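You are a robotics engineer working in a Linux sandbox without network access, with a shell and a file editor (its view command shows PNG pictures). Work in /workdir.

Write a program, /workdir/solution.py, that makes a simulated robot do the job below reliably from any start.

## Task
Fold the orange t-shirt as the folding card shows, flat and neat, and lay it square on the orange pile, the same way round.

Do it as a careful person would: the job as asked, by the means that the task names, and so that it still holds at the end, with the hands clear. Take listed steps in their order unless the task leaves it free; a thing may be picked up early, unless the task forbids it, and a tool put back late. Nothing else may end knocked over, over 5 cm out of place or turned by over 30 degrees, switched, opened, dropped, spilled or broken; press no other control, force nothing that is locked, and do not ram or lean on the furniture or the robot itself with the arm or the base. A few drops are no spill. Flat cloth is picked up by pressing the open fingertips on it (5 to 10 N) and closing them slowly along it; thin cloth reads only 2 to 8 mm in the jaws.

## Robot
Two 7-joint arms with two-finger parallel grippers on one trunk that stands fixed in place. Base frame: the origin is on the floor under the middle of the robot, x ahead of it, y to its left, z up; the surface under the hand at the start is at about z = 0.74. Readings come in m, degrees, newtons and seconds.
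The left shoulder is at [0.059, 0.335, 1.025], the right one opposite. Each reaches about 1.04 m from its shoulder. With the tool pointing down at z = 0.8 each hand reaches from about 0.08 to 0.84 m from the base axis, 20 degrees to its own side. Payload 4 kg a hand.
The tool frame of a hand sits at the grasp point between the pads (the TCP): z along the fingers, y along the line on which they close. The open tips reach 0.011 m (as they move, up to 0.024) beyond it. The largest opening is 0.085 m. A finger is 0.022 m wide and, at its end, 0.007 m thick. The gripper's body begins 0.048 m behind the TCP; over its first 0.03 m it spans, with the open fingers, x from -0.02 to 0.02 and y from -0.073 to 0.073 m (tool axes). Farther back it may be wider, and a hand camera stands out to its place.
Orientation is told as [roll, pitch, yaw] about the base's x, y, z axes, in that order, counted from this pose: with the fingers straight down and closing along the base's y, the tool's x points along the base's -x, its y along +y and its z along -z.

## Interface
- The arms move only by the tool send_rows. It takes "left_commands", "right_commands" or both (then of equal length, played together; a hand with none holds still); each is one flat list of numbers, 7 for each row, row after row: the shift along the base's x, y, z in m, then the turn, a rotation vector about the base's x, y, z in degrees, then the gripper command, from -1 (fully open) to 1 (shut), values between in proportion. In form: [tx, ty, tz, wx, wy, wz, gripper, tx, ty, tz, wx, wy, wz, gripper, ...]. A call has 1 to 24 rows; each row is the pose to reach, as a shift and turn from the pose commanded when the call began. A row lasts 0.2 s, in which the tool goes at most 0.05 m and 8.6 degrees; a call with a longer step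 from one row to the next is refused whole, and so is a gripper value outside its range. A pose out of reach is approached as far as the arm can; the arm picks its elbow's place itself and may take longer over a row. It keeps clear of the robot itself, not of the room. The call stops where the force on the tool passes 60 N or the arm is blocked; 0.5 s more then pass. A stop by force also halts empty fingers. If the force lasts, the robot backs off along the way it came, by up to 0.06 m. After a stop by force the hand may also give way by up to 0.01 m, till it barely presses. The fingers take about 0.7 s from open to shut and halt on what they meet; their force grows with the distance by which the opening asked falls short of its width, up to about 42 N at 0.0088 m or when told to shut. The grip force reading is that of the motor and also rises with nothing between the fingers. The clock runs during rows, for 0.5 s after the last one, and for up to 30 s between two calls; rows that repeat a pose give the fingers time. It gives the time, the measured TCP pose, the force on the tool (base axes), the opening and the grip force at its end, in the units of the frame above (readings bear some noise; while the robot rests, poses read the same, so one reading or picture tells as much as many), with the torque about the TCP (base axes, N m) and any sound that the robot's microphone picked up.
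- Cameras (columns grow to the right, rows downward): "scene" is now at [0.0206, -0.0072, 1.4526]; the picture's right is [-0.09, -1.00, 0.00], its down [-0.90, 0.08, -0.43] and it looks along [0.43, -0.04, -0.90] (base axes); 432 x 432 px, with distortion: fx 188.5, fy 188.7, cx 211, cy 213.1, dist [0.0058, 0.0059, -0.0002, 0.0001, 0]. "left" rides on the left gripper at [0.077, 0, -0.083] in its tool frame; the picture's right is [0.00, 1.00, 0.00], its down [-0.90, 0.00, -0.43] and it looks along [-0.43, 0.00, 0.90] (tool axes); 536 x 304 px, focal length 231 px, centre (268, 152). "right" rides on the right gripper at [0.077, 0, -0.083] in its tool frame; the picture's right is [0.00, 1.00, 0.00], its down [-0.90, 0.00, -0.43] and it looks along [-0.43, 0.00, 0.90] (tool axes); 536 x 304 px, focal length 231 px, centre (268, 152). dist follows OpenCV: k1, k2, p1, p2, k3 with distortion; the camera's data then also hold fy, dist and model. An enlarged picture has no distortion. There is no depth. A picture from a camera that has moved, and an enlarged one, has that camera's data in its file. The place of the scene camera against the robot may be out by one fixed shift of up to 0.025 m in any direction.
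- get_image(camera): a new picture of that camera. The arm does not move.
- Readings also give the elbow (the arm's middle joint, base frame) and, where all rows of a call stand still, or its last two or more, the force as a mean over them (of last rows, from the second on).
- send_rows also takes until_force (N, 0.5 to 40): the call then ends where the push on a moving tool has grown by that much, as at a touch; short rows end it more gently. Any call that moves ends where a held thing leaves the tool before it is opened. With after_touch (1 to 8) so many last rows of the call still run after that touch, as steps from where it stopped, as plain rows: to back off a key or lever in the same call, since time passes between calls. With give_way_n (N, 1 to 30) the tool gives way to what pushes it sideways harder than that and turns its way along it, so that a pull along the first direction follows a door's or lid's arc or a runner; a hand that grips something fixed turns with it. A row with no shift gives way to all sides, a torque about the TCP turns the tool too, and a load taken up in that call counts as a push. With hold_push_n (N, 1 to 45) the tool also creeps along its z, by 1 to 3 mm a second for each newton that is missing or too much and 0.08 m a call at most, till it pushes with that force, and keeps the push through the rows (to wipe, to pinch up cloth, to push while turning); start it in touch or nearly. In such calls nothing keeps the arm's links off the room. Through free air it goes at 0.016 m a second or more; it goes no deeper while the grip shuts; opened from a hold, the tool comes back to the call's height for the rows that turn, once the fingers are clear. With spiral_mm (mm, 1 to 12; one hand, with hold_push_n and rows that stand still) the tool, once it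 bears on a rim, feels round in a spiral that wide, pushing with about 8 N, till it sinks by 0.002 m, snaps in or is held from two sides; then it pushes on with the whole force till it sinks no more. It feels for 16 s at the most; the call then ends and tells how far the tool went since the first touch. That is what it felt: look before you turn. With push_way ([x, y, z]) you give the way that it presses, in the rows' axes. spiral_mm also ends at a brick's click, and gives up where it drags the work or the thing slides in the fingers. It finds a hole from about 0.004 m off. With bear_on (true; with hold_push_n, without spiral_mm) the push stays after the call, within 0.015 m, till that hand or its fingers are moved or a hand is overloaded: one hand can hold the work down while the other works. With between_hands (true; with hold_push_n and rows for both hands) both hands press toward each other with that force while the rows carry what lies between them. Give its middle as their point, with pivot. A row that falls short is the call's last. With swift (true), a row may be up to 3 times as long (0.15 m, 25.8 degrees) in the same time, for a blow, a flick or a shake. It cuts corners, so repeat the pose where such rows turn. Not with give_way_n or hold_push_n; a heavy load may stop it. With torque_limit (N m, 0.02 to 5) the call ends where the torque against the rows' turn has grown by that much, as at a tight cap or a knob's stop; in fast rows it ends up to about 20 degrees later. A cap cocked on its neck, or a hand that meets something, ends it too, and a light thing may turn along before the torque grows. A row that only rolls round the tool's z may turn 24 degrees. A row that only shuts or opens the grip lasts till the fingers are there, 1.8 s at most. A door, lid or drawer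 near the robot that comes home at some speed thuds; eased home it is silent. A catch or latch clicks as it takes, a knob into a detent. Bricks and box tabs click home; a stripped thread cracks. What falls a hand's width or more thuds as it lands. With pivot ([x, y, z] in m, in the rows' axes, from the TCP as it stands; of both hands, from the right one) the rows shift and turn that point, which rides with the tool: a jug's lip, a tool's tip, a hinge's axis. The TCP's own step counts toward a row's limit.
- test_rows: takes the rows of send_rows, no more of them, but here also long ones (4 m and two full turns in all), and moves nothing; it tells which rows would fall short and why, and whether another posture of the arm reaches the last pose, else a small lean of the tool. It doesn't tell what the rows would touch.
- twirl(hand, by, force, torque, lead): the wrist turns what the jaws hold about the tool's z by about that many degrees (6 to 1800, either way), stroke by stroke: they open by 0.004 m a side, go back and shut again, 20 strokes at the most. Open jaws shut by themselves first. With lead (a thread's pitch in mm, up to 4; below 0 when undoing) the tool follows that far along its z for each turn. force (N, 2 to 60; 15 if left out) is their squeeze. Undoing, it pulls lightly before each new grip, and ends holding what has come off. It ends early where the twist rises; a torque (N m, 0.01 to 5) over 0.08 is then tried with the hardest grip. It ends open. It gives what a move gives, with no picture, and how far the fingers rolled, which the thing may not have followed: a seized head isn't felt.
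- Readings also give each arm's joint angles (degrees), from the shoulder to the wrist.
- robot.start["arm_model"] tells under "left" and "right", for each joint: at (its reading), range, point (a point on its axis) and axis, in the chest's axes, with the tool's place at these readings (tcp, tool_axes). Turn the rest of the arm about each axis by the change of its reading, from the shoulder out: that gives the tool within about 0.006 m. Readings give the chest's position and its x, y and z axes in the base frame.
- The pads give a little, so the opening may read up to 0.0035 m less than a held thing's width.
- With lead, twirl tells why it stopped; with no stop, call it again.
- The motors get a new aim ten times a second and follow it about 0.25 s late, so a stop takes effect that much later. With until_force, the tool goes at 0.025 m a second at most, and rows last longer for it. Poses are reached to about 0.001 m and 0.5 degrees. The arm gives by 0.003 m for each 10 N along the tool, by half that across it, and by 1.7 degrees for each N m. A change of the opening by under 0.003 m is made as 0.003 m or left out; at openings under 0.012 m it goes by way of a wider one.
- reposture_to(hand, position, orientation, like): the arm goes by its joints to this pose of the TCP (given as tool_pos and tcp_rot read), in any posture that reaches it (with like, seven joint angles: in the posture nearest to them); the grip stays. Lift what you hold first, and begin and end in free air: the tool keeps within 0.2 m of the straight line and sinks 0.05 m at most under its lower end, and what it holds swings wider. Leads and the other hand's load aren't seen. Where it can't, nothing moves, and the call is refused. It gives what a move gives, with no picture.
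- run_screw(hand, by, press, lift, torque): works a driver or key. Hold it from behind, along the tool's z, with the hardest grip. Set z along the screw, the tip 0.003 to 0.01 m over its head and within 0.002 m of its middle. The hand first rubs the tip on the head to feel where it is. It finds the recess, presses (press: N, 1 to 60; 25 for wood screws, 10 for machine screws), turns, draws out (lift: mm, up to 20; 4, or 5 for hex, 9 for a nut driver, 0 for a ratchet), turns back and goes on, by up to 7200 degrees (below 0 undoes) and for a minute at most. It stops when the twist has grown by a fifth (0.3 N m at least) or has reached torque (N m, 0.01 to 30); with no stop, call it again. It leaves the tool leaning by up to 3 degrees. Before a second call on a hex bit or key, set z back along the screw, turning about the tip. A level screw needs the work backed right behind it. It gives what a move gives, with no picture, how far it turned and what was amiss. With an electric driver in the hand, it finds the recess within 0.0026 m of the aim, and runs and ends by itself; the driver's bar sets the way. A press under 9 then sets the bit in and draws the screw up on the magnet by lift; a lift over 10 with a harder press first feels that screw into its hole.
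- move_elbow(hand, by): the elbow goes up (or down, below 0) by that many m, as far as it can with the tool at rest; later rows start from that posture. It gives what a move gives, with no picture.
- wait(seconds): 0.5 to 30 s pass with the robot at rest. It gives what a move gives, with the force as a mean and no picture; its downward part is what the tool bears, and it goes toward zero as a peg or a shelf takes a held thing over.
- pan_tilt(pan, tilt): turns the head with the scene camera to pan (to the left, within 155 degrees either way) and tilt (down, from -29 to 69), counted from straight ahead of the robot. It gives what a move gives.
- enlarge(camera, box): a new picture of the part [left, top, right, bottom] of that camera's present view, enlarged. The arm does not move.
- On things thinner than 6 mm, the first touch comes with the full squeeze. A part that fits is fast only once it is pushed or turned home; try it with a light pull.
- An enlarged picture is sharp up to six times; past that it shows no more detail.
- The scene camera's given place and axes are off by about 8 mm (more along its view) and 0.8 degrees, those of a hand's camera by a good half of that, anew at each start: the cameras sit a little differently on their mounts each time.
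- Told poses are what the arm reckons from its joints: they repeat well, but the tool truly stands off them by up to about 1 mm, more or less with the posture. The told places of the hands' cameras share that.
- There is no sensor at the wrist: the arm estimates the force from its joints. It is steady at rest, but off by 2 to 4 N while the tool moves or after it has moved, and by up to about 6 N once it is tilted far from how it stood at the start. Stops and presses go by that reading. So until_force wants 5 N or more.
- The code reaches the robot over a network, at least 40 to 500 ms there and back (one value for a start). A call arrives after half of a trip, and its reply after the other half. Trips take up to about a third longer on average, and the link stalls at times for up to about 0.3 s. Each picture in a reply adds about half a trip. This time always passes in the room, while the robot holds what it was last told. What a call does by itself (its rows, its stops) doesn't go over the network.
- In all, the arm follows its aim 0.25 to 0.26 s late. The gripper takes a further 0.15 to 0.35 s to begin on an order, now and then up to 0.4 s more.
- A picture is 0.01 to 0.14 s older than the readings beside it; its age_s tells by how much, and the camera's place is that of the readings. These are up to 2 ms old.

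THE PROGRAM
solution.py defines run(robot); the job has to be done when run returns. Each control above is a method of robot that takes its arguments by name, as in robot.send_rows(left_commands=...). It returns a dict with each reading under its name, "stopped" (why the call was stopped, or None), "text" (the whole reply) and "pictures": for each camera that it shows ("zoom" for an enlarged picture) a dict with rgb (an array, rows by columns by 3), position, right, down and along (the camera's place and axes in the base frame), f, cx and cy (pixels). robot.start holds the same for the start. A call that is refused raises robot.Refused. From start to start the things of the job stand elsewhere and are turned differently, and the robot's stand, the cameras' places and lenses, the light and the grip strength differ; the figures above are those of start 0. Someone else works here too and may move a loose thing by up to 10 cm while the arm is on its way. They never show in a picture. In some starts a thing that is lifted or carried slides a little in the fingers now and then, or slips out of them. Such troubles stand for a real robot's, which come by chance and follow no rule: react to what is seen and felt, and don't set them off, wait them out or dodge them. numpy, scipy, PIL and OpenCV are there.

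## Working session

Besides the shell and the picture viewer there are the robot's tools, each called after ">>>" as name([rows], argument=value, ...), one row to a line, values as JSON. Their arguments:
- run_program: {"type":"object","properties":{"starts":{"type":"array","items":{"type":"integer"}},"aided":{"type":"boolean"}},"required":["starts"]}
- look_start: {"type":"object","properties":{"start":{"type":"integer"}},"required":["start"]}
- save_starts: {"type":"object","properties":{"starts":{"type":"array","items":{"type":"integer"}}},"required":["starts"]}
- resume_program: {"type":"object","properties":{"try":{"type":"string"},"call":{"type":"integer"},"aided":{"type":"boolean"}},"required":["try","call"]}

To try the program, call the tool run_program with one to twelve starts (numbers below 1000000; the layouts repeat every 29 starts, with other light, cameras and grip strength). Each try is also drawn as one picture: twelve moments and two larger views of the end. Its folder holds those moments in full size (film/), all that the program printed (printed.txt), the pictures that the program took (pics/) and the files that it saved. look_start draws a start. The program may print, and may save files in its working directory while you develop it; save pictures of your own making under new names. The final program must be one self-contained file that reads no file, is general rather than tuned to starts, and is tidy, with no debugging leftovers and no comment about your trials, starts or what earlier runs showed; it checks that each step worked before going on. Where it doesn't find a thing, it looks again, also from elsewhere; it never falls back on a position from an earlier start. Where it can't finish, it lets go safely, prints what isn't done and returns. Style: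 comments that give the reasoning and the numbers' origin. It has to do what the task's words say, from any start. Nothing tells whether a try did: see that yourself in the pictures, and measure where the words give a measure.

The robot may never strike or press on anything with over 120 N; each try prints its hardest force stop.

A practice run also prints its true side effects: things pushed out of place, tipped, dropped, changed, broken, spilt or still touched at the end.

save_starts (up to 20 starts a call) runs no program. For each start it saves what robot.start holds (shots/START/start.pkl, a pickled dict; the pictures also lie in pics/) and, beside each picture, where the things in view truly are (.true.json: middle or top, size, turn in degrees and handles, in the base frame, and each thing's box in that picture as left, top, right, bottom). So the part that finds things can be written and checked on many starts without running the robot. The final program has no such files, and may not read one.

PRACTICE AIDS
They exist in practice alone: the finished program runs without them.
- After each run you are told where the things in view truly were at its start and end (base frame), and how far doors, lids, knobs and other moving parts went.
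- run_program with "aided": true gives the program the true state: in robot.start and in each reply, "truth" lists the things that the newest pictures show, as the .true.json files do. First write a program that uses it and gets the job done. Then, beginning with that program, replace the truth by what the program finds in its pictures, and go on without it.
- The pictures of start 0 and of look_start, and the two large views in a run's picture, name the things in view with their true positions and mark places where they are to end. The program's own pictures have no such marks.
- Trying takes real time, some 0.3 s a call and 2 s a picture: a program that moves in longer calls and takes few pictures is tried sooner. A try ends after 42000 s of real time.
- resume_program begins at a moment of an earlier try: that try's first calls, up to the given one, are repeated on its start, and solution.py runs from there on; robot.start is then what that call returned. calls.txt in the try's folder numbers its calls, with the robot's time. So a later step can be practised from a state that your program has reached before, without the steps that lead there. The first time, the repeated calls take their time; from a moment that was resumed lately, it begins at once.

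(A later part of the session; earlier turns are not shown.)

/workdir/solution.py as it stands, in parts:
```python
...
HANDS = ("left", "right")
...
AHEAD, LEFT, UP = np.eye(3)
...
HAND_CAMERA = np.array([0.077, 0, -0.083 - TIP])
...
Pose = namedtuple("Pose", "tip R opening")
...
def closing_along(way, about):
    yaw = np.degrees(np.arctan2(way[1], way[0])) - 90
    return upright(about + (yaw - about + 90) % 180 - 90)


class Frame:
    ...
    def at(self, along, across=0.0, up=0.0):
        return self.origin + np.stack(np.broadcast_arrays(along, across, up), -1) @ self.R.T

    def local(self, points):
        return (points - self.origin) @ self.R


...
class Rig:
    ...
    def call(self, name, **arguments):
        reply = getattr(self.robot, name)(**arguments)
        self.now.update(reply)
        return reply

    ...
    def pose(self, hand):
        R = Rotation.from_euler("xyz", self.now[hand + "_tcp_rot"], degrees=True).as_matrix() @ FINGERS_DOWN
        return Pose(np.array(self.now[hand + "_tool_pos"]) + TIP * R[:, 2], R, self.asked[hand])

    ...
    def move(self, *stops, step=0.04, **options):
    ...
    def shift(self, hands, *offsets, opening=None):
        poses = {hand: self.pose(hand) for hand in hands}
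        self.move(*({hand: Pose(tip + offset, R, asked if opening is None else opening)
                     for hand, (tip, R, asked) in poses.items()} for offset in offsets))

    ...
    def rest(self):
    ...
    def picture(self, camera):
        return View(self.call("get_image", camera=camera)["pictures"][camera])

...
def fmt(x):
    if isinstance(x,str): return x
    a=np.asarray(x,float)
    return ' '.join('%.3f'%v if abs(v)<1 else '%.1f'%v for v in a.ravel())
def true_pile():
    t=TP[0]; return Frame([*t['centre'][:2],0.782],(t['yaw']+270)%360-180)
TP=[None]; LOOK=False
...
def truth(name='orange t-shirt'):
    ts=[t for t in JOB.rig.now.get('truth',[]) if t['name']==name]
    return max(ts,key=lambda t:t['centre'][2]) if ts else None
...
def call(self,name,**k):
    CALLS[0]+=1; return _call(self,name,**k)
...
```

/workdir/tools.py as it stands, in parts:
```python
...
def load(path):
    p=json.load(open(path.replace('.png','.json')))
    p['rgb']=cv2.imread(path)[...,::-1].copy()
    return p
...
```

```bash
cd /workdir && cat dev.py var.py && cat fake.py && cat fin.py && cat lg.sh
```

```text
# ---- practice overlay
import time, pickle
T0=time.time(); JOB=None; LOG=[]
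class Stop(BaseException): pass
def fmt(x):
    if isinstance(x,str): return x
    a=np.asarray(x,float)
    return ' '.join('%.3f'%v if abs(v)<1 else '%.1f'%v for v in a.ravel())
def true_pile():
    t=TP[0]; return Frame([*t['centre'][:2],0.782],(t['yaw']+270)%360-180)
TP=[None]; LOOK=False
def note(*a):
    rig=JOB.rig; line=' '.join(fmt(x) for x in a); t=truth()
    if a[0]=='shirt' and t:
        c=np.array(t['own_corners']); d=c[0]-c[1]; line+=' | true '+fmt([*((c[0]+c[1])/2)[:2],np.degrees(np.arctan2(d[1],d[0]))-90])
    if a[0] in ('flipped','strip','packet') and t: line+=' top '+fmt(t['top_z'])
    if a[0]=='pile' and truth('folded orange t-shirt') and JOB.pile is None: TP[0]=truth('folded orange t-shirt'); line+=' | true '+fmt([*true_pile().origin[:2],true_pile().yaw])
    if a[0]=='result' and t and TP[0]:
        L=true_pile().local; line+='\n[%d 0 0] done '%CALLS[0]+' '.join(fmt(x) for x in (t['top_z'],'neck',L(np.array(t['neck'])),'corners',L(np.array(t['corners']))[:,:2]))
    LOG.append('[%d %.0f %.0f] %s'%(CALLS[0],rig.now['clock'],time.time()-T0,line)); open('log.txt','w').write('\n'.join(LOG)+'\n')
    if a[0]=='shirt': pickle.dump(rig.errors,open('errors.pkl','wb'))
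    if a[0]==P.stop: raise Stop()
    if a[0]=='up': rig.zoom(np.array([0.85,0,0]),0.45)
    if a[0] in ('laid','hang') or a[0]=='pinch' and any('packet' in l for l in LOG): rig.picture('right')
    if a[0]=='slid' and LOOK: rig.picture('right'); rig.picture('left'); rig.zoom(JOB.middle,0.17)
    if a[0]=='pinch' and LOOK: rig.picture('left'); rig.zoom(JOB.middle,0.17)
    if a[0]=='raked': rig.picture('right')
    if a[0]=='hang': rig.zoom(JOB.pile_middle+[0.08*(a[0]=='hang'),0,0],0.22)
    if a[0] in ('hang','laid') and truth() and TP[0]:
        t=truth(); L=true_pile().local
        LOG.append('[%d 0 0] t%s neck %s hem %s hands %s'%(CALLS[0],a[0],fmt(L(np.array(t['neck']))),fmt(L(np.array(t['own_corners'][:2]))),fmt([L(rig.pose(h).tip) for h in HANDS])))
def truth(name='orange t-shirt'):
    ts=[t for t in JOB.rig.now.get('truth',[]) if t['name']==name]
    return max(ts,key=lambda t:t['centre'][2]) if ts else None
CALLS=[0]; _call=Rig.call
def call(self,name,**k):
    CALLS[0]+=1; return _call(self,name,**k)
Rig.call=call
PILES={(.463,.46):0,(.509,.36):1,(.49,.355):2,(.368,.358):3,(.377,.449):4,(.432,.456):5,(.386,.521):6,(.53,.421):7,(.495,.34):8,(.459,.366):9,(.469,.413):10,(.368,.364):11,(.521,.421):12,(.553,.465):13,(.483,.375):14,(.448,.452):15,(.529,.531):16,(.576,.392):17,(.461,.437):18,(.499,.422):19,(.354,.429):20,(.494,.409):21,(.451,.25):22,(.35,.382):23,(.48,.423):24,(.403,.428):25,(.508,.43):26,(.52,.449):27,(.446,.49):28}
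_search=Job.search
def search(self):
    global JOB
    JOB=self; _search(self); t=truth('folded orange t-shirt'); c=t['centre'] if t else self.pile_middle
    n=PILES[min(PILES,key=lambda k:np.hypot(k[0]-c[0],k[1]-c[1]))]
    for k,v in VARIANTS.get(n,{}).items():
        if k.isupper(): globals()[k]=v
        else: assert hasattr(P,k),k; setattr(P,k,v)
Job.search=search
_run=run
def run(robot):
    global JOB
    if robot.start['clock']>5:
        import types,base64
        st=pickle.loads(base64.b64decode(STATE)); start=dict(st['start']); start.update({k:v for k,v in robot.start.items()})
        class R:
            def __getattr__(s,k): return start if k=='start' else getattr(robot,k)
        JOB=job=Job(R()); job.rig.errors=st['errors']; job.rig.scene=job.rig.picture('scene'); job.rig.asked={h:0.04 for h in HANDS}
        job.middle=np.array(truth()['centre']); job.pile_middle=np.array(truth('folded orange t-shirt')['centre']); job.shirt=Frame([0,0,TABLE],181)
        for k,v in RESUME.items():
            if k.isupper(): globals()[k]=v
            else: assert hasattr(P,k),k; setattr(P,k,v)
        try: RESUME_STEP(job); job.rig.zoom(job.pile_middle,0.17)
        except Stop: pass
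        except Trouble as t: print('TROUBLE',t)
        print('\n'.join(l for l in LOG if any(w in l for w in ('pinch','slid','hang','laid','done','flipped','raked')))); return
    try:
        _run(robot)
        JOB.rig.zoom(JOB.pile_middle if JOB.pile else np.array([0.5,0.1,0]),0.17 if JOB.pile else 0.45)
    except Stop: pass
VARIANTS={19:dict(flip_lat=0.2,stretch=0.004,roll_when=(0.5,0.9)),15:dict(flip_lat=0.193,stretch=0.006)}
"""kinematic stand-in for the robot with a painted world, to catch slips of the pen and reach problems before a slow run"""
import pickle,json,sys,numpy as np,cv2
from lib0 import Arm,arms,ori,rpy,Rot,HANDS
import tools
def segdist(a0,a1,b0,b1):
    t=np.linspace(0,1,9)[:,None]; A=a0+(a1-a0)*t; B=b0+(b1-b0)*t
    return np.linalg.norm(A[:,None]-B[None],axis=2).min()
class Fake:
    class Refused(Exception): pass
    def __init__(s,n,S,dp=(0,0,0)):
        s.S=S; s.start=pickle.load(open(f'shots/{n}/start.pkl','rb')); T=json.load(open(f'shots/{n}/pics/000_scene.true.json'))['things']; s.start['truth']=T
        s.A=arms(s); s.q={h:s.A[h].q0.copy() for h in HANDS}; s.t=0; s.w={h:.085 for h in HANDS}; s.miny=0; s.gap=9; s.pinches=0; s.bad=[]; s.j7=0; s.minx=9
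        sh=[t for t in T if t['name']=='orange t-shirt'][0]; nk=np.array(sh['neck']); c=np.array(sh['own_corners']); u=nk-np.array(sh['centre']); yaw=np.degrees(np.arctan2(u[1],u[0]))
        s.sh=S.Frame([*(nk-0.433*u/np.linalg.norm(u))[:2],0.742],yaw); s.clip=[-1,1,0]; s.up=True
        for t in T:
            if t['name'].startswith('folded'): t['centre'][0]+=dp[0]; t['centre'][1]+=dp[1]; t['yaw']+=dp[2]
        p=max([t for t in T if t['name'].startswith('folded')],key=lambda t:t['centre'][2]); s.pile=S.Frame([*p['centre'][:2],0.782],(p['yaw']+270)%360-180)
        s.cam=dict(position=[0.02,0,1.45],f=190.,cx=216.,cy=216.); R=Rot.from_euler('ZY',[12,58],degrees=True).as_matrix(); s.cam.update(right=-R[:,1],down=-R[:,2],along=R[:,0]); s.onpile=False
    def paint(s,c,shape):
        im=np.full(shape+(3,),175,'u1'); S=s.S
        def poly(P,col):
            u,v=tools.project(c,P); cv2.fillPoly(im,[(np.c_[u,v]*16).astype('i4')],col,cv2.LINE_AA,4)
        a=np.linspace(0,6.28,30)
        for z in np.linspace(-0.04,0,9): poly(s.pile.at(np.array([-1,1,1,-1])*0.1145,np.array([-1,-1,1,1])*0.0945,z),(170,92,38))
        poly(s.pile.at(-0.03+0.04*np.cos(a),0.04*np.sin(a)),(215,185,25))
        if not s.onpile:
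            al,ac=S.shirt_outline(); poly(s.sh.at(np.maximum(al,s.clip[2]),np.clip(ac,*s.clip[:2])),(170,92,38))
            if s.up: poly(s.sh.at(0.3+0.04*np.cos(a),0.04*np.sin(a)),(215,185,25))
        return dict(c,rgb=im)
    def rd(s):
        r={'clock':s.t,'stopped':None,'text':'','pictures':{}}
        for h in HANDS:
            p,R,pts,_=s.A[h].fk(s.q[h]); r[h+'_tool_pos']=p.round(4).tolist(); r[h+'_tcp_rot']=rpy(R).round(1).tolist(); r[h+'_joint angles']=s.q[h].round(1).tolist(); r[h+'_elbow']=pts[3].round(3).tolist(); r[h+'_force']=[0,0,0]; r[h+'_opening']=round(max(s.w[h],0.004),4)
        return r
    def send_rows(s,**kw):
        hs=[h for h in HANDS if h+'_commands' in kw]; rows={h:np.array(kw[h+'_commands']).reshape(-1,7) for h in hs}; P0={h:s.A[h].fk(s.q[h]) for h in hs}; last={h:np.zeros(7) for h in hs}; worst=dict.fromkeys(hs,0)
        for i in range(len(rows[hs[0]])):
            assert i<24
            for h in hs:
                r=rows[h][i]; assert np.linalg.norm(r[:3]-last[h][:3])<=0.05,r
                assert np.degrees((Rot.from_rotvec(r[3:6],degrees=True)*Rot.from_rotvec(last[h][3:6],degrees=True).inv()).magnitude())<=8.6
                last[h]=r; s.q[h],e=s.A[h].ik(P0[h][0]+r[:3],Rot.from_rotvec(r[3:6],degrees=True).as_matrix()@P0[h][1],s.q[h],it=5); worst[h]=max(worst[h],e); s.j7=max(s.j7,abs(s.q[h][6]))
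            L={}
            for h in HANDS:
                p,R,pts,_=s.A[h].fk(s.q[h]); L[h]=[pts[1],pts[3],pts[5],p-R[:,2]*0.09]; ys=np.r_[pts[:,1],(p+R@[0.09,0,-0.083])[1]+0.04]
                if ys.min()<s.miny and s.t>5: s.miny=ys.min(); s.wy=(s.pinches,int(ys.argmin()))
            g=min((segdist(L['left'][a],L['left'][a+1],L['right'][b],L['right'][b+1]),a,b) for a in range(3) for b in range(3))
            for h,o in (HANDS,HANDS[::-1]):
                p,R,_,_=s.A[h].fk(s.q[h]); c=p+R@[0.077,0,-0.09]; po,Ro,_,_=s.A[o].fk(s.q[o]); s.cg=min(getattr(s,'cg',9),segdist(c,c,po-Ro[:,2]*0.03,po-Ro[:,2]*0.25))
            if g[0]<s.gap: s.gap=g[0]; s.wg=(s.pinches,s.held if hasattr(s,'held') else 0,g[1:],np.round(L['left'][1:],2).tolist(),np.round(L['right'][1:],2).tolist())
        for h in hs:
            if worst[h]>0.002: s.bad.append('%s@%d:%.3f q%s'%(h[0],s.pinches,worst[h],s.q[h].round().astype(int)))
        was=s.w[hs[0]]
        for h in hs: s.w[h]=(1-rows[h][-1][6])*0.0425
        mid=np.mean([s.A[h].fk(s.q[h])[0] for h in HANDS],0)
        if was>0 and len(hs)==2 and s.w['left']==0 and s.w['right']==0: s.pinches+=1; s.held=True; s.p0=mid
        if getattr(s,'held',0) and s.w[hs[0]]>0:
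            s.held=False; p0,p1=s.sh.local(s.p0),s.sh.local(mid)
            if np.linalg.norm(p1-p0)<0.03: pass
            elif s.up: s.sh=s.S.Frame([mid[0]+0.36,mid[1],0.742],180); s.up=False
            elif abs(p0[1])>0.12: s.clip[int(p0[1]>0)]=0.09*np.sign(p0[1])
            elif s.clip[1]==1: s.sh=s.S.Frame(s.sh.origin+(mid-s.p0)*[1,1,0],180)
            elif s.clip[2]==0: s.clip[2]=0.22
            else: s.onpile=True
        s.t+=0.2*len(rows[hs[0]])+0.7
        return s.rd()
    def reposture_to(s,hand,position,orientation,like):
        s.q[hand],e=s.A[hand].ik(np.array(position),ori(*orientation),like); s.t+=3
        if e>0.002: s.bad.append('repost')
        return s.rd()
    def wait(s,seconds): s.t+=seconds; return s.rd()
    def pan_tilt(s,pan,tilt): return s.rd()
    def get_image(s,camera):
        if camera=='scene': return dict(s.rd(),pictures={camera:s.paint(s.cam,(432,432))})
        p,R,_,_=s.A[camera].fk(s.q[camera]); c=dict(position=p+R@[0.077,0,-0.083],right=R[:,1],down=R@[-0.9028,0,-0.43],along=R@[-0.43,0,0.9028],f=231.,cx=268.,cy=152.)
        return dict(s.rd(),pictures={camera:s.paint(c,(304,536))})
    def enlarge(s,camera,box):
        if camera!='scene':
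            c=s.get_image(camera)['pictures'][camera]; n=max(box[2]-box[0],box[3]-box[1]); k=432/n; c=dict(c,f=231*k,cx=216-((box[0]+box[2])/2-268)*k,cy=216-((box[1]+box[3])/2-152)*k)
            return dict(s.rd(),pictures={'zoom':s.paint(c,(432,432))})
        n=max(box[2]-box[0],box[3]-box[1]); k=432/n; c=dict(s.cam,f=190*k,cx=216-((box[0]+box[2])/2-216)*k,cy=216-((box[1]+box[3])/2-216)*k)
        return dict(s.rd(),pictures={'zoom':s.paint(c,(432,432))})
if __name__=='__main__':
    import importlib,solution
    for n in sys.argv[1:]:
        importlib.reload(solution); f=Fake(int(n),solution); solution.run(f); print(n,'miny %.3f gap %.3f j7 %.0f t %.0f pinches %d'%(f.miny,f.gap,f.j7,f.t,f.pinches),'cam %.3f'%f.cg,f.wy,f.wg if f.gap<0.11 else '',*f.bad,flush=True)
# fin.py RUN starts ncol [idx]: last left-hand picture as a plan in the pile's frame; green: pile outline, thin: +-17 mm
import sys,glob,pickle,re
from tools import *
import sol
run,starts,n=sys.argv[1:4]; idxs=[int(i) for i in (sys.argv[4] if len(sys.argv)>4 else '-1').split(',')]; ims=[]
for s in starts.split(','):
  for idx in idxs:
    E=pickle.load(open(f'runs/{run}_start{s}/errors.pkl','rb'))
    T=json.load(open(f'shots/{int(s)%29}/pics/000_scene.true.json'))['things']; t=max([t for t in T if t['name'].startswith('folded')],key=lambda t:t['centre'][2])
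    F=sol.Frame([*t['centre'][:2],0.795],t['yaw']+90)
    v=sol.View(load(sorted(glob.glob(f'runs/{run}_start{s}/pics/*_zoom.png'))[idx])).corrected(E['left'])
    k=1250; a,c=np.meshgrid(np.arange(0.17,-0.17,-1/k),np.arange(0.15,-0.15,-1/k),indexing='ij')
    im=cv2.remap(v.rgb,v.pixels(F.at(a,c)).astype('f4'),None,cv2.INTER_CUBIC); im=np.clip(im*(200/np.percentile(im,88)),0,255).astype('u1')
    for d,col in ((0,(0,200,0)),(0.017,(90,90,255)),(-0.017,(90,90,255))):
        g=im.copy(); cv2.rectangle(g,(int((0.15-0.0945-d)*k),int((0.17-0.1145-d)*k)),(int((0.15+0.0945+d)*k),int((0.17+0.1145+d)*k)),col,1); im=cv2.addWeighted(im,0.5,g,0.5,0)
    cv2.putText(im,s,(3,16),0,0.6,(0,150,0),2); ims.append(im)
save('v/a.png',tile(ims,int(n)))
# lg.sh RUN pattern starts...
r=$1; p=$2; shift; shift; for s in "$@"; do echo "== $s"; grep -E "$p" runs/${r}_start$s/log.txt | sed -E 's/^\[([0-9]+) [0-9]+ [0-9]+\]/\1/; s/0\.([0-9]{3})/\1/g' | cut -c1-150; done
```

```bash
cd /workdir && sed -n 385,660p sol.py
```

```text
            raised = {}
            for hand in away:
                tip, R, _ = self.pose(hand)
                raised[hand] = Pose(tip + UP * max(0, TABLE + 0.14 - tip[2]), R, 0.04)
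            self.move(raised, {hand: self.rest_pose(hand) for hand in away})
            for hand in away:
                self.straighten(hand)

    def holds(self, hand):
        return self.asked[hand] == 0 and self.opening(hand) > HOLDS

    def aim(self, pan, tilt):
        self.call("pan_tilt", pan=pan, tilt=tilt)
        self.scene = self.picture("scene")

    def picture(self, camera):
        return View(self.call("get_image", camera=camera)["pictures"][camera])

    def zoom(self, middle, half, camera="scene"):
        whole = self.scene if camera == "scene" else self.picture(camera)
        square = [[middle[0] + x, middle[1] + y, TABLE] for x in (-half, half) for y in (-half, half)]
        pixels = whole.pixels(np.array(square)).clip(0, whole.rgb.shape[1::-1])
        box = [int(edge) for edge in (*pixels.min(0), *pixels.max(0))]
        return View(self.call("enlarge", camera=camera, box=box)["pictures"]["zoom"]).corrected(self.errors[camera])

    def overhead(self, middle, half):
        R = upright(-135) @ turn(LEFT, 15)
        self.move({"left": Pose(np.r_[middle[:2], TABLE + 0.48] - R @ HAND_CAMERA, R, 0.085)})
        return self.zoom(middle, half, "left")


# ----------------------------------------------------------------- the job

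class Job:
    def __init__(self, robot):
        self.rig = Rig(robot)
        self.middle = self.pile_middle = None
        self.shirt = None
        self.pile = None

    def search(self):
        rig = self.rig
        rig.shift(HANDS, np.zeros(3))
        for pan, tilt in HEAD_AIMS:
            rig.aim(pan, tilt)
            things = Plan(rig.scene, (0.5, 0.1), 0.6, TABLE).things()
            if len(things) > 1:
                self.middle, self.pile_middle = things[0].middle, things[1].middle
                return
            rig.rest()
        raise Trouble("the shirt and its pile are not both to be seen")

    def calibrate(self):
        rig = self.rig
        sights = []
        for turned in (False, True):
            if turned:
                for hand in HANDS:
                    rig.straighten(hand)
            scene = rig.zoom(self.middle, 0.3)
            for shirt in Plan(scene, self.middle, 0.36, TABLE + 0.002).things()[:1]:
                for index, hand in enumerate(HANDS):
                    view = rig.picture(hand)
                    plan = Plan(view, self.middle, 0.36, TABLE + 0.002)
                    for patch in plan.things()[:1]:
                        rim = patch.outline[::6]
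                        cells = np.round((rim[:, :2] - plan.corner) / plan.CELL).astype(int)
                        darkest = cv2.erode(plan.rgb[..., 0], np.ones((15, 15)))[tuple(cells.T)]
                        clear = darkest > 0.55 * np.median(plan.rgb[..., 0][patch.mask > 0])
                        sights.append((scene, shirt, view, index + 1, view.pixels(rim[clear])))
        if not sights:
            raise Trouble("the hands' cameras do not see the shirt")

        def misfit(x):
            errors = x.reshape(3, 6)
            return np.concatenate([
                shirt.outside(scene.points(scene.corrected(errors[0]).pixels(
                    view.corrected(errors[index]).points(pixels, shirt.plan.z)), shirt.plan.z))
                for scene, shirt, view, index, pixels in sights])

        spread = [0.015] * 3 + [0.014] * 3 + ([0.004] * 3 + [0.008] * 3) * 2
        x = robust_fit(misfit, spread, (0.02, 0.008, 0.003, 0.0015))
        note("calibration", np.percentile(np.abs(misfit(x)), [50, 90]) * 1000)
        rig.errors = dict(zip(rig.errors, x.reshape(3, 6)))

    def find(self, near, half, height, views):
        patch = None
        for view in views:
            things = Plan(view(near, half), near, half + 0.06, TABLE + height).things()
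            gaps = [np.linalg.norm((thing.middle - near)[:2]) for thing in things]
            if min(gaps, default=1) > 0.16:
                half += 0.08
                continue
            patch = things[np.argmin(gaps)]
            if min(gaps) < 0.04:
                break
            near = patch.middle
        if patch is None:
            raise Trouble("the orange cloth is not to be seen any more")
        return patch

    def look(self, height=0.002, half=0.3):
        self.rig.rest()
        patch = self.find(self.middle, half, height, (self.rig.zoom, self.rig.zoom, self.rig.overhead))
        self.middle = patch.middle
        return patch

    def look_at_pile(self):
        patch = self.find(self.pile_middle, 0.18, 0.032, (self.rig.zoom, self.rig.zoom, self.rig.overhead))
        self.pile_middle = patch.middle
        return patch

    def measure_pile(self, height):
        patch = self.find(self.pile_middle, 0.17, height, (self.rig.overhead, self.rig.overhead, self.rig.zoom))
        if patch.print is None:
            raise Trouble("no print shows on top of the pile")
        way = patch.middle - patch.print
        frame, width = fit_strip(patch, np.degrees(np.arctan2(way[1], way[0])), 0.07)
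        along = frame.local(patch.outline)[:, 0]
        note("pile", frame.origin[:2], frame.yaw, width, np.ptp(along), "print", frame.local(patch.print)[:2] - [(along.min() + along.max()) / 2, 0])
        return Frame([*frame.at((along.min() + along.max()) / 2)[:2], PILE_TOP], frame.yaw), patch

    def follow_pile(self, pile, seen):
        plan = Plan(self.rig.zoom(seen.middle, 0.24), seen.middle, 0.3, seen.plan.z)
        for patch in plan.things():
            note("follow", patch.area / seen.area, patch.print_area / seen.print_area, "none" if patch.print is None else patch.print - seen.print)
            if abs(patch.area / seen.area - 1) < 0.15 and abs(patch.print_area - seen.print_area) < 0.12 * seen.print_area:
                if np.linalg.norm(patch.print - seen.print) > 0.008:
                    before, after = (fit_strip(thing, pile.yaw, 0.06)[0].yaw for thing in (seen, patch))
                    self.pile_middle = patch.middle
                    return Frame(patch.print + turn(UP, after - before) @ (pile.origin - seen.print), pile.yaw + after - before), patch
        return pile, seen

    def has_moved(self, patch):
        old = patch.plan
        new = Plan(self.rig.zoom(old.middle, old.half - 0.06), old.middle, old.half, old.z)
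        fresh = (new.orange > cv2.dilate(old.orange, np.ones((15, 15)))) & (patch.field < 0.03)
        return fresh.sum() * Plan.CELL ** 2 > 0.0006

    def bite(self, hand, edge, inward, grip, yaw=None, roll=0):
        R = turn(np.cross(inward, UP), grip.tilt) @ closing_along(inward, -135 * SIDE[hand] if yaw is None else yaw)
        tip = edge + inward * (grip.depth - grip.opening / 2)
        R = self.rig.arms[hand].leant(tip, turn(R[:, 1], -roll) @ R, R[:, 1])
        slope = np.sin(np.radians(grip.tilt))
        tip[2] = (TABLE + max(grip.thickness - grip.opening / 2 * slope, (grip.opening / 2 + 0.005) * slope)
                  + 0.011 * abs(R[2, 0]) - 0.03 * max(0, grip.opening - 0.02))
        return Pose(tip, R, grip.opening)

    def scoop(self, hand, edge, inward, roll):
        R = turn(np.cross(inward, UP), P.scoop) @ closing_along(inward, -90)
        R = turn(R[:, 1], -roll) @ R
        slope = np.radians(P.scoop)
        tip = edge + inward * (P.scoop_in + P.scoop_open / 2 * np.cos(slope))
        tip[2] = TABLE + (P.scoop_open / 2 + 0.007) * np.sin(slope) + 0.011 * abs(R[2, 0])
        return Pose(tip + R[:, 2] * 0.013 * (P.scoop_open / 0.085) ** 2, R, P.scoop_open)

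    def take(self, plan, height=0.002, half=0.3, slide=None):
        rig = self.rig
        for attempt in range(4):
            patch = self.look(height, half)
            bites, found = plan(patch)

            def above(*heights):
                return ({hand: pose._replace(tip=pose.tip + UP * up) for hand, pose in bites.items()} for up in heights)

            rig.move(*above(0.08))
            if attempt < 2 and self.has_moved(patch):
                note("MOVED")
                continue
            if slide is None:
                rig.move(*above(0.035, 0.012, 0.003, -0.0012))
                rig.play({hand: [rig.pose(hand)._replace(opening=opening)
                                 for opening in (pose.opening, pose.opening, max(0.013, pose.opening / 2), 0)]
                          for hand, pose in bites.items()}, hold_push_n=6)
            else:
                rig.move(*({hand: pose._replace(tip=pose.tip - share * slide + UP * up) for hand, pose in bites.items()}
                           for share, up in ((1, 0.04), (1, 0.012), (1, 0.002), (1, -0.001), (0.67, -0.001), (0.33, -0.001), (0, -0.001))))
                note("slid", rig.now["left_force"], rig.now["right_force"])
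                rig.play({hand: [rig.pose(hand)._replace(opening=opening) for opening in (pose.opening / 2, 0)]
                          for hand, pose in bites.items()})
            note("pinch", [rig.opening(hand) * 1000 for hand in bites])
            if all(map(rig.holds, bites)):
                return found
            self.let_go(np.zeros(3))
        raise Trouble("the fingers could not pick the cloth up")

    def carry(self, first, rest=(), step=0.04):
        rig = self.rig
        start = {hand: rig.pose(hand) for hand in HANDS}
        rig.move(*first, step=step)
        if not all(map(rig.holds, HANDS)):
            note("LOST", [rig.opening(hand) * 1000 for hand in HANDS])
            rig.move(*first[-2::-1], {hand: pose._replace(tip=pose.tip + UP * 0.008) for hand, pose in start.items()})
            self.let_go(np.zeros(3))
            return False
        if rest:
            rig.move(*rest, step=step)
        return True

    def let_go(self, onward, opening=0.03):
        self.rig.shift(HANDS, np.zeros(3), opening=opening)
        self.rig.shift(HANDS, onward + UP * 0.004, onward * 1.3 + UP * 0.03)

    def flip(self):
        rig = self.rig

        def plan(patch):
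            shirt = fit_shirt(patch, 0)
            note("shirt", shirt.origin[:2], shirt.yaw)
            tops = {hand: 0.3 + patch.reach(shirt.at(0.3, side * P.flip_lat), shirt.along) for hand, side in SIDE.items()}
            return ({hand: self.bite(hand, shirt.at(tops[hand], side * P.flip_lat), -shirt.along, FLIP_GRIP)
                     for hand, side in SIDE.items()}, (shirt, np.mean(list(tops.values())) - FLIP_GRIP.depth, table_edge(patch, shirt)))

        rig.rest()
        y1 = min(0.0, self.look_at_pile().outline[:, 1].min() - 0.295)
        shirt, drop, edge = self.take(plan)
        apart = np.linalg.norm(rig.pose("left").tip - rig.pose("right").tip)
        x0, y0 = shirt.origin[0], shirt.at(drop)[1]
        hem = np.clip(edge + LENGTH, x0 + 0.4, x0 + 0.43)
        note("edge", edge - x0, hem)

        def held(x, z, pitch, share=1.0, roll=0):
            frame = Frame([x, y0 + share * (y1 - y0), TABLE + z], shirt.yaw * (1 - share))
            return {hand: Pose(frame.at(0, side * (apart + share * P.stretch) / 2),
                               turn(AHEAD, side * roll) @ turn(LEFT, -pitch) @ upright(frame.yaw - 90 * side), 0)
                    for hand, side in SIDE.items()}

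        if not self.carry([held(x0 + drop - 0.015, 0.066, 0, 0.1)],
                          [held(x0 + 0.305, 0.236, 10, 0.4), held(x0 + 0.34, drop + 0.04, 25, 0.8),
                           held(hem + 0.025, drop + 0.045, 30)]):
            return
        note("up", [rig.opening(hand) * 1000 for hand in HANDS])
        path = []
        for share in (0.02, 0.08, 0.16, 0.27, 0.4, 0.54, 0.67, 0.8, 0.9):
            laid = share * drop
            hanging, pull = drop - laid, laid * np.interp(share, (0.16, 0.54), (0.4, P.friction))
            path.append(held(hem + 0.015 * (1 - share) - laid - pull * np.arcsinh(hanging / pull),
                             np.hypot(hanging, pull) - pull + 0.008, np.interp(share, (0, 0.8), (30, 0)),
                             roll=np.interp(share, P.roll_when, (0, P.flip_roll))))
        rig.move(*path, held(hem - drop, 0.013, 0, roll=P.flip_roll), step=0.035)
        note("down", [rig.opening(hand) * 1000 for hand in HANDS])
        self.let_go(-AHEAD * 0.012, 0.035)
        self.middle = np.array([hem - 0.235, y1, TABLE])

    def turn_face_down(self):
        for _ in range(3):
            self.flip()
            patch = self.look()
            if patch.print is None:
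                break
        else:
            raise Trouble("the shirt still lies face up")
        self.check_collar(patch)

    def check_collar(self, patch):
        along, across = shirt_outline()
        for sweeps in range(3):
            self.shirt = fit_shirt(patch, 180)
            misfit = patch.outside(self.shirt.at(along, across))
            missing = misfit[(np.abs(across) < 0.1) & (along > 0.3)].max()
            note("flipped", self.shirt.origin[:2], self.shirt.yaw, "fit", np.percentile(np.abs(misfit), [50, 90, 100]) * 1000, "missing", missing, "body", sides_of(patch, self.shirt, 0.04, 0.12, 0.2))
            if np.median(np.abs(misfit)) > 0.015:
                raise Trouble("the shirt does not lie spread out")
            if missing < 0.03 and not (P.rake_always and sweeps == 0):
                return
            if sweeps < 2:
                self.open_collar(missing, (P.rake, 0.01)[sweeps])
                patch = self.look()
        raise Trouble("the collar lies folded over")

    def open_collar(self, missing, height):
        rig, shirt = self.rig, self.shirt
        R = closing_along(shirt.across, 180)
        pin = turn(shirt.along, P.pin_roll) @ closing_along(shirt.across, 180)

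        def poses(along, up, pin_up):
```

```bash
cd /workdir && bash lg.sh 024 'pile|follow|result|done' 122 126 127 128 130 131 132 134 135 138 139 140
```

```text
== 122
67 pile 382 522 -2.2 178 220 print -050 002 | true 386 521 -2.0
78 follow 993 994 000 000 000
80 follow 655 1.1 -000 -000 000
92 pile 385 522 -2.1 174 221 print -039 -004
92 result -108 -090 113 094 print -037 -003 110
92 done 818 neck 103 -005 001 corners -105 -084 099 -087 094 091 -102 081
== 126
78 pile 464 414 9.5 178 219 print -050 002 | true 469 413 9.0
91 follow 1.1 000 none
91 follow 1.0 1.1 000 000 000
102 pile 467 421 13.5 181 223 print -026 -003
102 result -108 -092 119 106 print -022 002 4.0
102 done 821 neck 110 021 001 corners -101 086 -095 -087 114 -065 100 090
== 127
68 pile 365 366 -4.7 180 221 print -051 002 | true 368 364 -5.0
79 follow 999 974 -000 000 000
81 follow 995 1.1 -000 -000 000
81 follow 899 000 none
93 pile 368 367 -3.2 176 231 print -037 002
93 result -112 -087 120 094 print -033 003 1.5
93 done 817 neck 108 009 001 corners -103 -078 110 -071 101 089 -110 083
== 128
67 pile 518 422 -10.4 178 219 print -050 002 | true 521 421 -10.0
78 follow 585 983 -000 000 000
80 follow 1.0 1.1 -000 000 000
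80 follow 782 000 none
91 pile 525 421 -11.1 175 224 print -032 002
91 result -106 -090 117 091 print -027 003 -745
91 done 816 neck 115 001 000 corners -104 -077 104 -085 116 072 -100 087
== 130
68 pile 479 377 -12.7 180 221 print -051 002 | true 483 375 -13.0
79 follow 935 994 000 000 000
81 follow 1.0 1.0 000 000 000
81 follow 865 000 none
92 pile 486 378 -12.6 181 224 print -033 003
92 result -107 -090 118 094 print -028 005 073
92 done 821 neck 113 009 000 corners -088 -085 111 -080 108 090 -098 085
== 131
68 pile 446 455 -25.2 180 222 print -052 002 | true 448 452 -25.0
79 follow 994 955 000 000 000
81 follow 1.0 1.3 000 -000 000
81 follow 614 000 none
93 pile 458 454 -25.5 183 225 print -021 002
93 result -106 -095 118 101 print -015 006 -314
93 done 825 neck 119 005 -007 corners -094 -076 108 -093 113 094 -094 088
== 132
67 pile 525 530 15.2 180 220 print -051 002 | true 529 531 15.0
78 follow 994 994 000 000 000
80 follow 984 943 -001 001 000
92 pile 534 533 13.4 180 231 print -031 006
92 result -106 -094 123 094 print -022 008 -1.8
92 done 819 neck 115 007 -004 corners -092 092 -092 -083 112 -084 117 086
== 134
69 pile 457 437 11.0 178 219 print -051 002 | true 461 437 11.0
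80 follow 910 1.0 000 000 000
82 follow 1.0 1.0 000 -000 000
82 follow 888 000 none
93 pile 457 440 13.8 176 225 print -038 001
93 result -114 -086 115 098 print -038 002 2.8
93 done 821 neck 101 012 001 corners -113 079 -100 -074 107 -058 091 098
== 135
78 pile 497 424 -26.4 179 221 print -051 002 | true 499 422 -26.0
89 follow 992 995 000 000 000
91 follow 1.000 990 -000 001 000
91 follow 767 000 none
103 pile 502 419 -28.0 186 226 print -026 -001
103 result -109 -100 117 092 print -023 -003 -1.6
103 done 818 neck 114 -009 000 corners -106 -082 101 -095 113 079 -102 082
== 138
75 pile 447 251 2.0 179 221 print -051 002 | true 451 250 2.0
86 follow 1.0 1.0 -000 000 000
86 follow 586 000 none
88 follow 1.0 1.0 -000 000 000
88 follow 961 000 none
99 pile 448 255 4.0 185 229 print -036 002
99 result -114 -092 116 101 print -035 005 2.0
99 done 816 neck 105 018 002 corners -107 091 -108 -081 102 -072 093 097
== 139
68 pile 346 382 -3.8 179 220 print -051 002 | true 350 382 -4.0
79 follow 999 972 000 000 000
81 follow 1.0 1.2 000 -000 000
81 follow 856 000 none
92 pile 350 385 -2.2 177 233 print -025 007
92 result -114 -088 119 098 print -025 009 1.6
92 done 819 neck 113 018 001 corners -111 -075 117 -060 102 096 -102 089
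== 140
67 pile 477 425 -13.1 179 220 print -051 002 | true 480 423 -13.0
78 follow 998 1.0 000 000 000
80 follow 1.0 1.0 000 000 000
80 follow 798 000 none
92 pile 486 424 -14.0 180 226 print -029 003
92 result -106 -093 120 093 print -021 004 -966
92 done 817 neck 116 004 -002 corners -100 -078 115 -073 116 076 -094 087
```

```bash
cd /workdir && sed -n 318,392p sol.py; ls runs | tail -14; ls runs/024_start131 runs/024_start131/film; cat runs/024_start131/log.txt | cut -c1-220
```

```text
        self.asked = {hand: self.opening(hand) for hand in HANDS}
        self.errors = {camera: np.zeros(6) for camera in ("scene",) + HANDS}
        self.scene = None

    def call(self, name, **arguments):
        reply = getattr(self.robot, name)(**arguments)
        self.now.update(reply)
        return reply

    def opening(self, hand):
        return self.now[hand + "_opening"]

    def pose(self, hand):
        R = Rotation.from_euler("xyz", self.now[hand + "_tcp_rot"], degrees=True).as_matrix() @ FINGERS_DOWN
        return Pose(np.array(self.now[hand + "_tool_pos"]) + TIP * R[:, 2], R, self.asked[hand])

    def play(self, paths, **options):
        count = len(next(iter(paths.values())))
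        for part in np.array_split(np.arange(count), -(-count // 24)):
            rows = {}
            for hand, path in paths.items():
                start, numbers = self.pose(hand), []
                for tip, R, opening in (path[i] for i in part):
                    numbers += [*(tip - start.tip - TIP * (R[:, 2] - start.R[:, 2])),
                                *Rotation.from_matrix(R @ start.R.T).as_rotvec(degrees=True),
                                np.clip(1 - 2 * opening / 0.085, -1, 1)]
                    self.asked[hand] = opening
                rows[hand + "_commands"] = [float(number) for number in numbers]
            stopped = self.call("send_rows", **rows, **options)["stopped"]
            if stopped:
                raise Trouble(stopped)

    def move(self, *stops, step=0.04, **options):
        last = {hand: self.pose(hand) for hand in stops[0]}
        paths = {hand: [] for hand in last}
        for stop in stops:
            stop = {hand: pose._replace(R=self.arms[hand].leant(pose.tip, pose.R)) for hand, pose in stop.items()}
            turns = {hand: Rotation.from_matrix(stop[hand].R @ last[hand].R.T) for hand in stop}
            rows = int(1 + max(max(np.linalg.norm(stop[hand].tip - last[hand].tip) / step,
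                                   np.degrees(turns[hand].magnitude()) / 7.5) for hand in stop))
            for hand, (tip, R, opening) in last.items():
                for share in np.arange(1, rows + 1) / rows:
                    paths[hand].append(Pose(tip + share * (stop[hand].tip - tip),
                                            Rotation.from_rotvec(share * turns[hand].as_rotvec()).as_matrix() @ R,
                                            stop[hand].opening))
            last = stop
        self.play(paths, **options)

    def shift(self, hands, *offsets, opening=None):
        poses = {hand: self.pose(hand) for hand in hands}
        self.move(*({hand: Pose(tip + offset, R, asked if opening is None else opening)
                     for hand, (tip, R, asked) in poses.items()} for offset in offsets))

    def rest_pose(self, hand):
        return Pose(np.array([0.5, 0.3 * SIDE[hand], TABLE + 0.24]), upright(-135 * SIDE[hand]), 0.04)

    def straighten(self, hand):
        tip, R, _ = self.rest_pose(hand)
        tcp = tip - TIP * R[:, 2]
        angles = self.arms[hand].posture(SIDE[hand], tcp, R, ELBOW_LEAN[hand])
        if np.abs(angles - self.now[hand + "_joint angles"]).max() > 12:
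            self.call("reposture_to", hand=hand, position=tcp.tolist(), like=angles.tolist(),
                      orientation=Rotation.from_matrix(R @ FINGERS_DOWN).as_euler("xyz", degrees=True).tolist())

    def rest(self):
        away = [hand for hand in HANDS if np.linalg.norm(self.pose(hand).tip - self.rest_pose(hand).tip) > 0.01]
        if away:
            raised = {}
            for hand in away:
                tip, R, _ = self.pose(hand)
                raised[hand] = Pose(tip + UP * max(0, TABLE + 0.14 - tip[2]), R, 0.04)
            self.move(raised, {hand: self.rest_pose(hand) for hand in away})
            for hand in away:
                self.straighten(hand)

022_start97
023_start97
024_start122
024_start126
024_start127
024_start128
024_start130
024_start131
024_start132
024_start134
024_start135
024_start138
024_start139
024_start140
runs/024_start131:
calls.txt
errors.pkl
film
film.png
log.txt
pics
printed.txt
solution.py

runs/024_start131/film:
00_0s.png
01_15s.png
02_31s.png
03_50s.png
04_64s.png
05_75s.png
06_88s.png
07_100s.png
08_114s.png
09_134s.png
10_160s.png
11_182s.png
[11 25 65] calibration 1.2 3.4
[13 25 68] shirt 0.294 -0.035 1.4 | true 0.293 -0.034 0.860
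[17 33 277] pinch 1.6 2.0
[17 33 277] edge -0.054 0.694
[19 38 479] up 1.6 2.0
[21 43 632] down 1.6 2.0
[27 52 716] flipped 0.697 -0.003 180.8 fit 6.4 12.7 23.3 missing 0.014 body -0.164 0.157 top 0.768
[28 52 718] side 0.696 -0.005 180.3 at 0.020 -0.165 0.333 -0.233 hem -0.156 0.165 top -0.180 0.181 collar 0.003 lines 0.084 0.087
[32 64 1012] pinch 5.5 3.9
[34 69 1207] over 3.5 2.0
[41 76 1305] side 0.699 0.015 180.0 at 0.020 0.168 0.329 0.253 hem -0.074 0.168 top -0.071 0.194 collar 0.012 lines 0.084 0.092
[45 88 1605] pinch 2.7 3.9
[47 93 1788] over 2.3 3.9
[52 100 1914] strip 0.169 0.176 0.177 0.174 0.164 0.218 0.221 0.228 -0.001 -0.002 181.9 collar -0.002 top 0.769
[56 114 2363] pinch 4.7 2.7
[58 116 2541] half -0.013 0.000
[59 120 2693] hem 4.7 2.7
[68 131 2859] pile 0.446 0.455 -25.2 0.180 0.222 print -0.052 0.002 | true 0.448 0.452 -25.0
[71 134 2871] packet 0.177 0.222 0.106 0.108 182.0 top 0.779
[74 141 2926] slid 2.3 -1.2 5.4 3.9 -0.800 3.1
[75 152 3498] pinch 7.0 7.4
[78 156 3699] lifted 6.6 7.0
[79 156 3703] follow 0.994 0.955 0.000 0.000 0.000
[81 160 3958] follow 1.0 1.3 0.000 -0.000 0.000
[81 160 3958] follow 0.614 0.000 none
[81 160 3958] hang 25.2
[83 0 0] thang neck 0.136 -0.005 0.025 hem 0.115 0.037 0.028 0.111 -0.039 0.041 hands 0.111 0.058 0.213 0.110 -0.053 0.213
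[84 164 4173] laid 6.6 7.0
[85 0 0] tlaid neck 0.119 0.005 -0.007 hem 0.091 0.044 0.006 0.079 -0.044 0.007 hands -0.057 0.057 0.045 -0.058 -0.053 0.044
[93 178 4395] pile 0.458 0.454 -25.5 0.183 0.225 print -0.021 0.002
[93 178 4395] result -0.106 -0.095 0.118 0.101 print -0.015 0.006 -0.314
[93 0 0] done 0.825 neck 0.119 0.005 -0.007 corners -0.094 -0.076 0.108 -0.093 0.113 0.094 -0.094 0.088
```

View /workdir/start0/pics/000_scene.png

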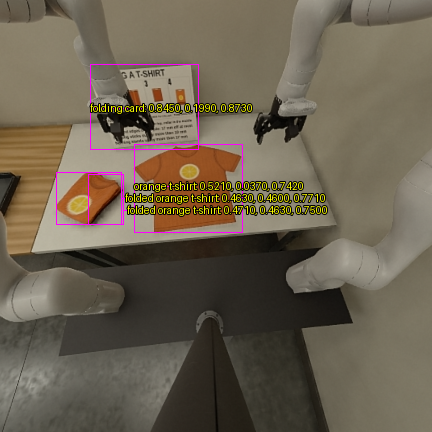

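```bash
cd /workdir && cat mkres.py; python3 -c "
import json
for t in json.load(open('shots/15/pics/000_scene.true.json'))['things']: print(t)
"; tail -5 runs/024_start131/calls.txt | cut -c1-200; cat runs/024_start131/printed.txt | cut -c1-600
```

```text
# mkres.py RUN START 'dict(...)' [step]: build solution.py for a resume
import sys,pickle,base64,os,numpy as np
run,s,var=sys.argv[1:4]; step=sys.argv[4] if len(sys.argv)>4 else 'Job.turn_onto_pile'
st=pickle.load(open(f'shots/{int(s)%29}/start.pkl','rb'))
import json
start=json.loads(json.dumps({k:st[k] for k in ('arm_model','chest position')},default=lambda a:a.tolist()))
E={k:v.tolist() for k,v in pickle.load(open(f'runs/{run}_start{s}/errors.pkl','rb')).items()}
b=base64.b64encode(pickle.dumps(dict(start=start,errors=E),protocol=2)).decode()
src=open('sol.py').read()+open('dev.py').read().replace("job.rig.errors=st['errors']","job.rig.errors={k:np.array(v) for k,v in st['errors'].items()}")+open('var.py').read()
open('solution.py','w').write(src+f'\nSTATE="{b}"\nRESUME={var}\nRESUME_STEP={step}\n')
{'name': 'orange t-shirt', 'centre': [0.525, -0.03, 0.742], 'corners': [[0.291, 0.133, 0.742], [0.296, -0.2, 0.742], [0.644, -0.28, 0.743], [0.636, 0.224, 0.743]], 'top_z': 0.749, 'own_corners': [[0.291, 0.133, 0.742], [0.296, -0.2, 0.742], [0.644, -0.28, 0.743], [0.636, 0.224, 0.743]], 'lies_open': 1.0, 'neck': [0.728, -0.026, 0.742], 'box': [154, 178, 249, 259]}
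{'name': 'folding card', 'centre': [0.844, 0.21, 0.873], 'size': [0.42, 0.173, 0.265], 'yaw': -91.0, 'tilt': 0, 'foot_top_z': [0.74, 1.005], 'box': [102, 118, 195, 184]}
{'name': 'folded orange t-shirt', 'centre': [0.448, 0.452, 0.771], 'size': [0.189, 0.229, 0.021], 'yaw': -115.0, 'tilt': 0, 'foot_top_z': [0.761, 0.782], 'box': [69, 211, 130, 260]}
{'name': 'folded orange t-shirt', 'centre': [0.457, 0.457, 0.75], 'size': [0.189, 0.229, 0.021], 'yaw': -118.0, 'tilt': 0, 'foot_top_z': [0.738, 0.762], 'box': [102, 211, 131, 260]}
91 178.5 s send_rows
92 178.6 s get_image
93 178.7 s enlarge
94 181.5 s send_rows
95 181.6 s enlarge
The shirt is folded and lies on its pile.
```

```bash
cd /workdir && echo 'VARIANTS={}' > var.py && cat > pat.py <<'E'

def side_view(job,F,name):
    rig=job.rig
    for hand,place,yaw in (('right',F.at(0,-0.3,0.1),None),):
        look=F.at(0,0,0.02)-place; look/=np.linalg.norm(look)
        y=np.cross(look,UP); y/=np.linalg.norm(y); d=np.cross(look,y)
        A=np.array([[0,1,0],[-0.9028,0,-0.43],[-0.43,0,0.9028]]); R=np.array([y,d,look]).T@A
        tip=place-R@HAND_CAMERA
        rig.move({hand:Pose(tip+UP*0.08,R,0.085)},{hand:Pose(tip,R,0.085)})
        rig.call('enlarge',camera=hand,box=[168,92,368,212])
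        print('view',tip,rig.pose(hand).tip)
        rig.shift([hand],UP*0.1)
def pat(job):
    rig=job.rig; TP[0]=truth('folded orange t-shirt'); F=true_pile()
    def tell(s):
        rig.picture('scene'); t=truth(); print(s,t['top_z'],fmt(F.local(np.array(t['neck']))),fmt(F.local(np.array(t['corners']))[:,:2]),t.get('lies_open'))
    tell('before'); rig.asked={h:0.04 for h in HANDS}
    R=closing_along(F.across,-135)
    for al,ac in ((-0.075,-0.045),(-0.075,0.045),(-0.03,-0.045),(-0.03,0.045),(0.03,-0.045),(0.03,0.045)):
        rig.move({'left':Pose(F.at(al,ac,0.06),R,0.045)},{'left':Pose(F.at(al,ac,0.045),R,0.045)})
        try: rig.move({'left':Pose(F.at(al,ac,0.002),R,0.045)},step=0.01,until_force=15)
        except Trouble as t: pass
        print(fmt(F.local(rig.pose('left').tip)),rig.now['left_force'])
        rig.move({'left':Pose(F.at(al,ac,0.06),R,0.045)})
        tell('%.3f %.3f'%(al,ac))
    rig.rest(); tell('end')
E
python3 mkres.py 024 131 'dict()' pat && python3 - <<'E'
s=open('/workdir/solution.py').read()
i=s.index('\nSTATE=')
open('/workdir/solution.py','w').write(s[:i]+open('/workdir/pat.py').read()+s[i:])
E
python3 -c "import solution"
```

```text
(no output)
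```

>>> resume_program(try="024_start131", call=95, aided=true)

```text
start 131: the program ran to its end; ended at 217 s after 29 calls; force stops 0; side effects: none; picture: runs/025_start131/film.png
truly, at the start (base frame, m): orange t-shirt middle [0.525, -0.03, 0.742], its own corners (two of the hem, then the upper outer ends) [[0.291, 0.133, 0.742], [0.296, -0.2, 0.742], [0.644, -0.28, 0.743], [0.636, 0.224, 0.743]], the middle of its top edge [0.728, -0.027, 0.742], 100% lying open; folded orange t-shirt middle [0.448, 0.452, 0.771], turned -115.0 degrees; folded orange t-shirt middle [0.457, 0.457, 0.75], turned -118.0 degrees; folding card middle [0.844, 0.21, 0.873], turned -91.0 degrees
truly, at the end (base frame, m): orange t-shirt middle [0.454, 0.453, 0.793], its own corners (two of the hem, then the upper outer ends) [[0.549, 0.456, 0.785], [0.504, 0.375, 0.788], [0.515, 0.468, 0.795], [0.48, 0.391, 0.803]], the middle of its top edge [0.558, 0.407, 0.777], 28% lying open; folded orange t-shirt middle [0.448, 0.452, 0.771], turned -115.0 degrees; folded orange t-shirt middle [0.457, 0.457, 0.75], turned -118.0 degrees; folding card middle [0.844, 0.21, 0.873], turned -91.0 degrees
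before 0.825 0.119 0.005 -0.007 -0.094 -0.076 0.108 -0.093 0.113 0.094 -0.094 0.088 0.28
-0.074 -0.045 0.005 [-0.2, -0.5, 9.7]
-0.075 -0.045 0.823 0.119 0.003 -0.006 -0.097 -0.077 0.108 -0.093 0.113 0.094 -0.094 0.088 0.28
-0.075 0.045 0.005 [-1.2, 1.0, 8.5]
-0.075 0.045 0.823 0.118 0.004 -0.005 -0.097 -0.077 0.108 -0.093 0.113 0.094 -0.096 0.088 0.28
-0.029 -0.044 0.005 [-0.7, -1.4, 10.7]
-0.030 -0.045 0.821 0.118 0.003 -0.004 -0.097 -0.077 0.107 -0.094 0.113 0.093 -0.096 0.088 0.28
-0.029 0.046 0.006 [-0.5, -0.5, 8.4]
-0.030 0.045 0.821 0.118 0.004 -0.003 -0.097 -0.077 0.107 -0.092 0.113 0.094 -0.096 0.089 0.28
0.031 -0.044 0.006 [-0.2, -0.7, 11.7]
0.030 -0.045 0.814 0.119 0.003 -0.006 -0.098 -0.078 0.109 -0.094 0.114 0.093 -0.096 0.089 0.28
0.030 0.046 0.007 [0.1, -1.7, 9.5]
0.030 0.045 0.814 0.119 0.006 -0.005 -0.098 -0.078 0.109 -0.092 0.112 0.095 -0.096 0.089 0.28
end 0.814 0.119 0.006 -0.005 -0.098 -0.078 0.109 -0.092 0.112 0.095 -0.096 0.089 0.28
```

```bash
cd /workdir; ls runs/025_start131 runs/025_start131/pics | head -40; python3 - <<'E'
import glob,cv2,numpy as np
a=sorted(glob.glob('/workdir/runs/024_start131/film/*.png'))[-1]
im=cv2.imread('/workdir/runs/025_start131/film.png'); print(im.shape)
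im0=cv2.imread('/workdir/runs/024_start131/film.png'); print(im0.shape)
E
cat rv.py
```

```text
runs/025_start131:
calls.txt
film
film.png
pics
printed.txt
solution.py

runs/025_start131/pics:
118_zoom.json
118_zoom.png
119_scene.json
119_scene.png
120_scene.json
120_scene.png
124_scene.json
124_scene.png
128_scene.json
128_scene.png
132_scene.json
132_scene.png
136_scene.json
136_scene.png
140_scene.json
140_scene.png
144_scene.json
144_scene.png
146_scene.json
146_scene.png
147_zoom.json
147_zoom.png
(1000, 1280, 3)
(1000, 1280, 3)
# rv.py DIR: pictures of a resumed turn-over
import sys,glob
from tools import *
def L(f,sc=1):
    im=cv2.imread(f)[...,::-1]; im=np.clip(im*(185/np.percentile(im,90)),0,255).astype('u1'); return cv2.resize(im,None,fx=sc,fy=sc,interpolation=cv2.INTER_AREA)
fs=sorted(glob.glob(f'runs/{sys.argv[1]}/pics/*.png')); z=[f for f in fs if 'zoom' in f]; r=[f for f in fs if 'right' in f]
top=np.hstack([L(f,0.7) for f in r[-3:]]); a=[L(z[-3]),L(z[-1]),cv2.resize(L(z[-2]),None,fx=1,fy=1)]
H=max(i.shape[0] for i in a); bot=np.hstack([np.pad(i,((0,H-i.shape[0]),(0,0),(0,0))) for i in a]); W=max(top.shape[1],bot.shape[1])
save('v/a.png',np.vstack([np.pad(i,((0,0),(0,W-i.shape[1]),(0,0))) for i in (top,bot)]))
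```

```bash
cd /workdir && python3 - <<'E'
import cv2,numpy as np
a=cv2.imread('runs/024_start131/film.png'); b=cv2.imread('runs/025_start131/film.png')
z=[cv2.resize(cv2.imread(f'runs/025_start131/pics/{n}_zoom.png'),(640,480)) for n in (118,147)]
cv2.imwrite('v/a.png',np.vstack([b[-480:],np.hstack(z)]))
E
```

```text
(no output)
```

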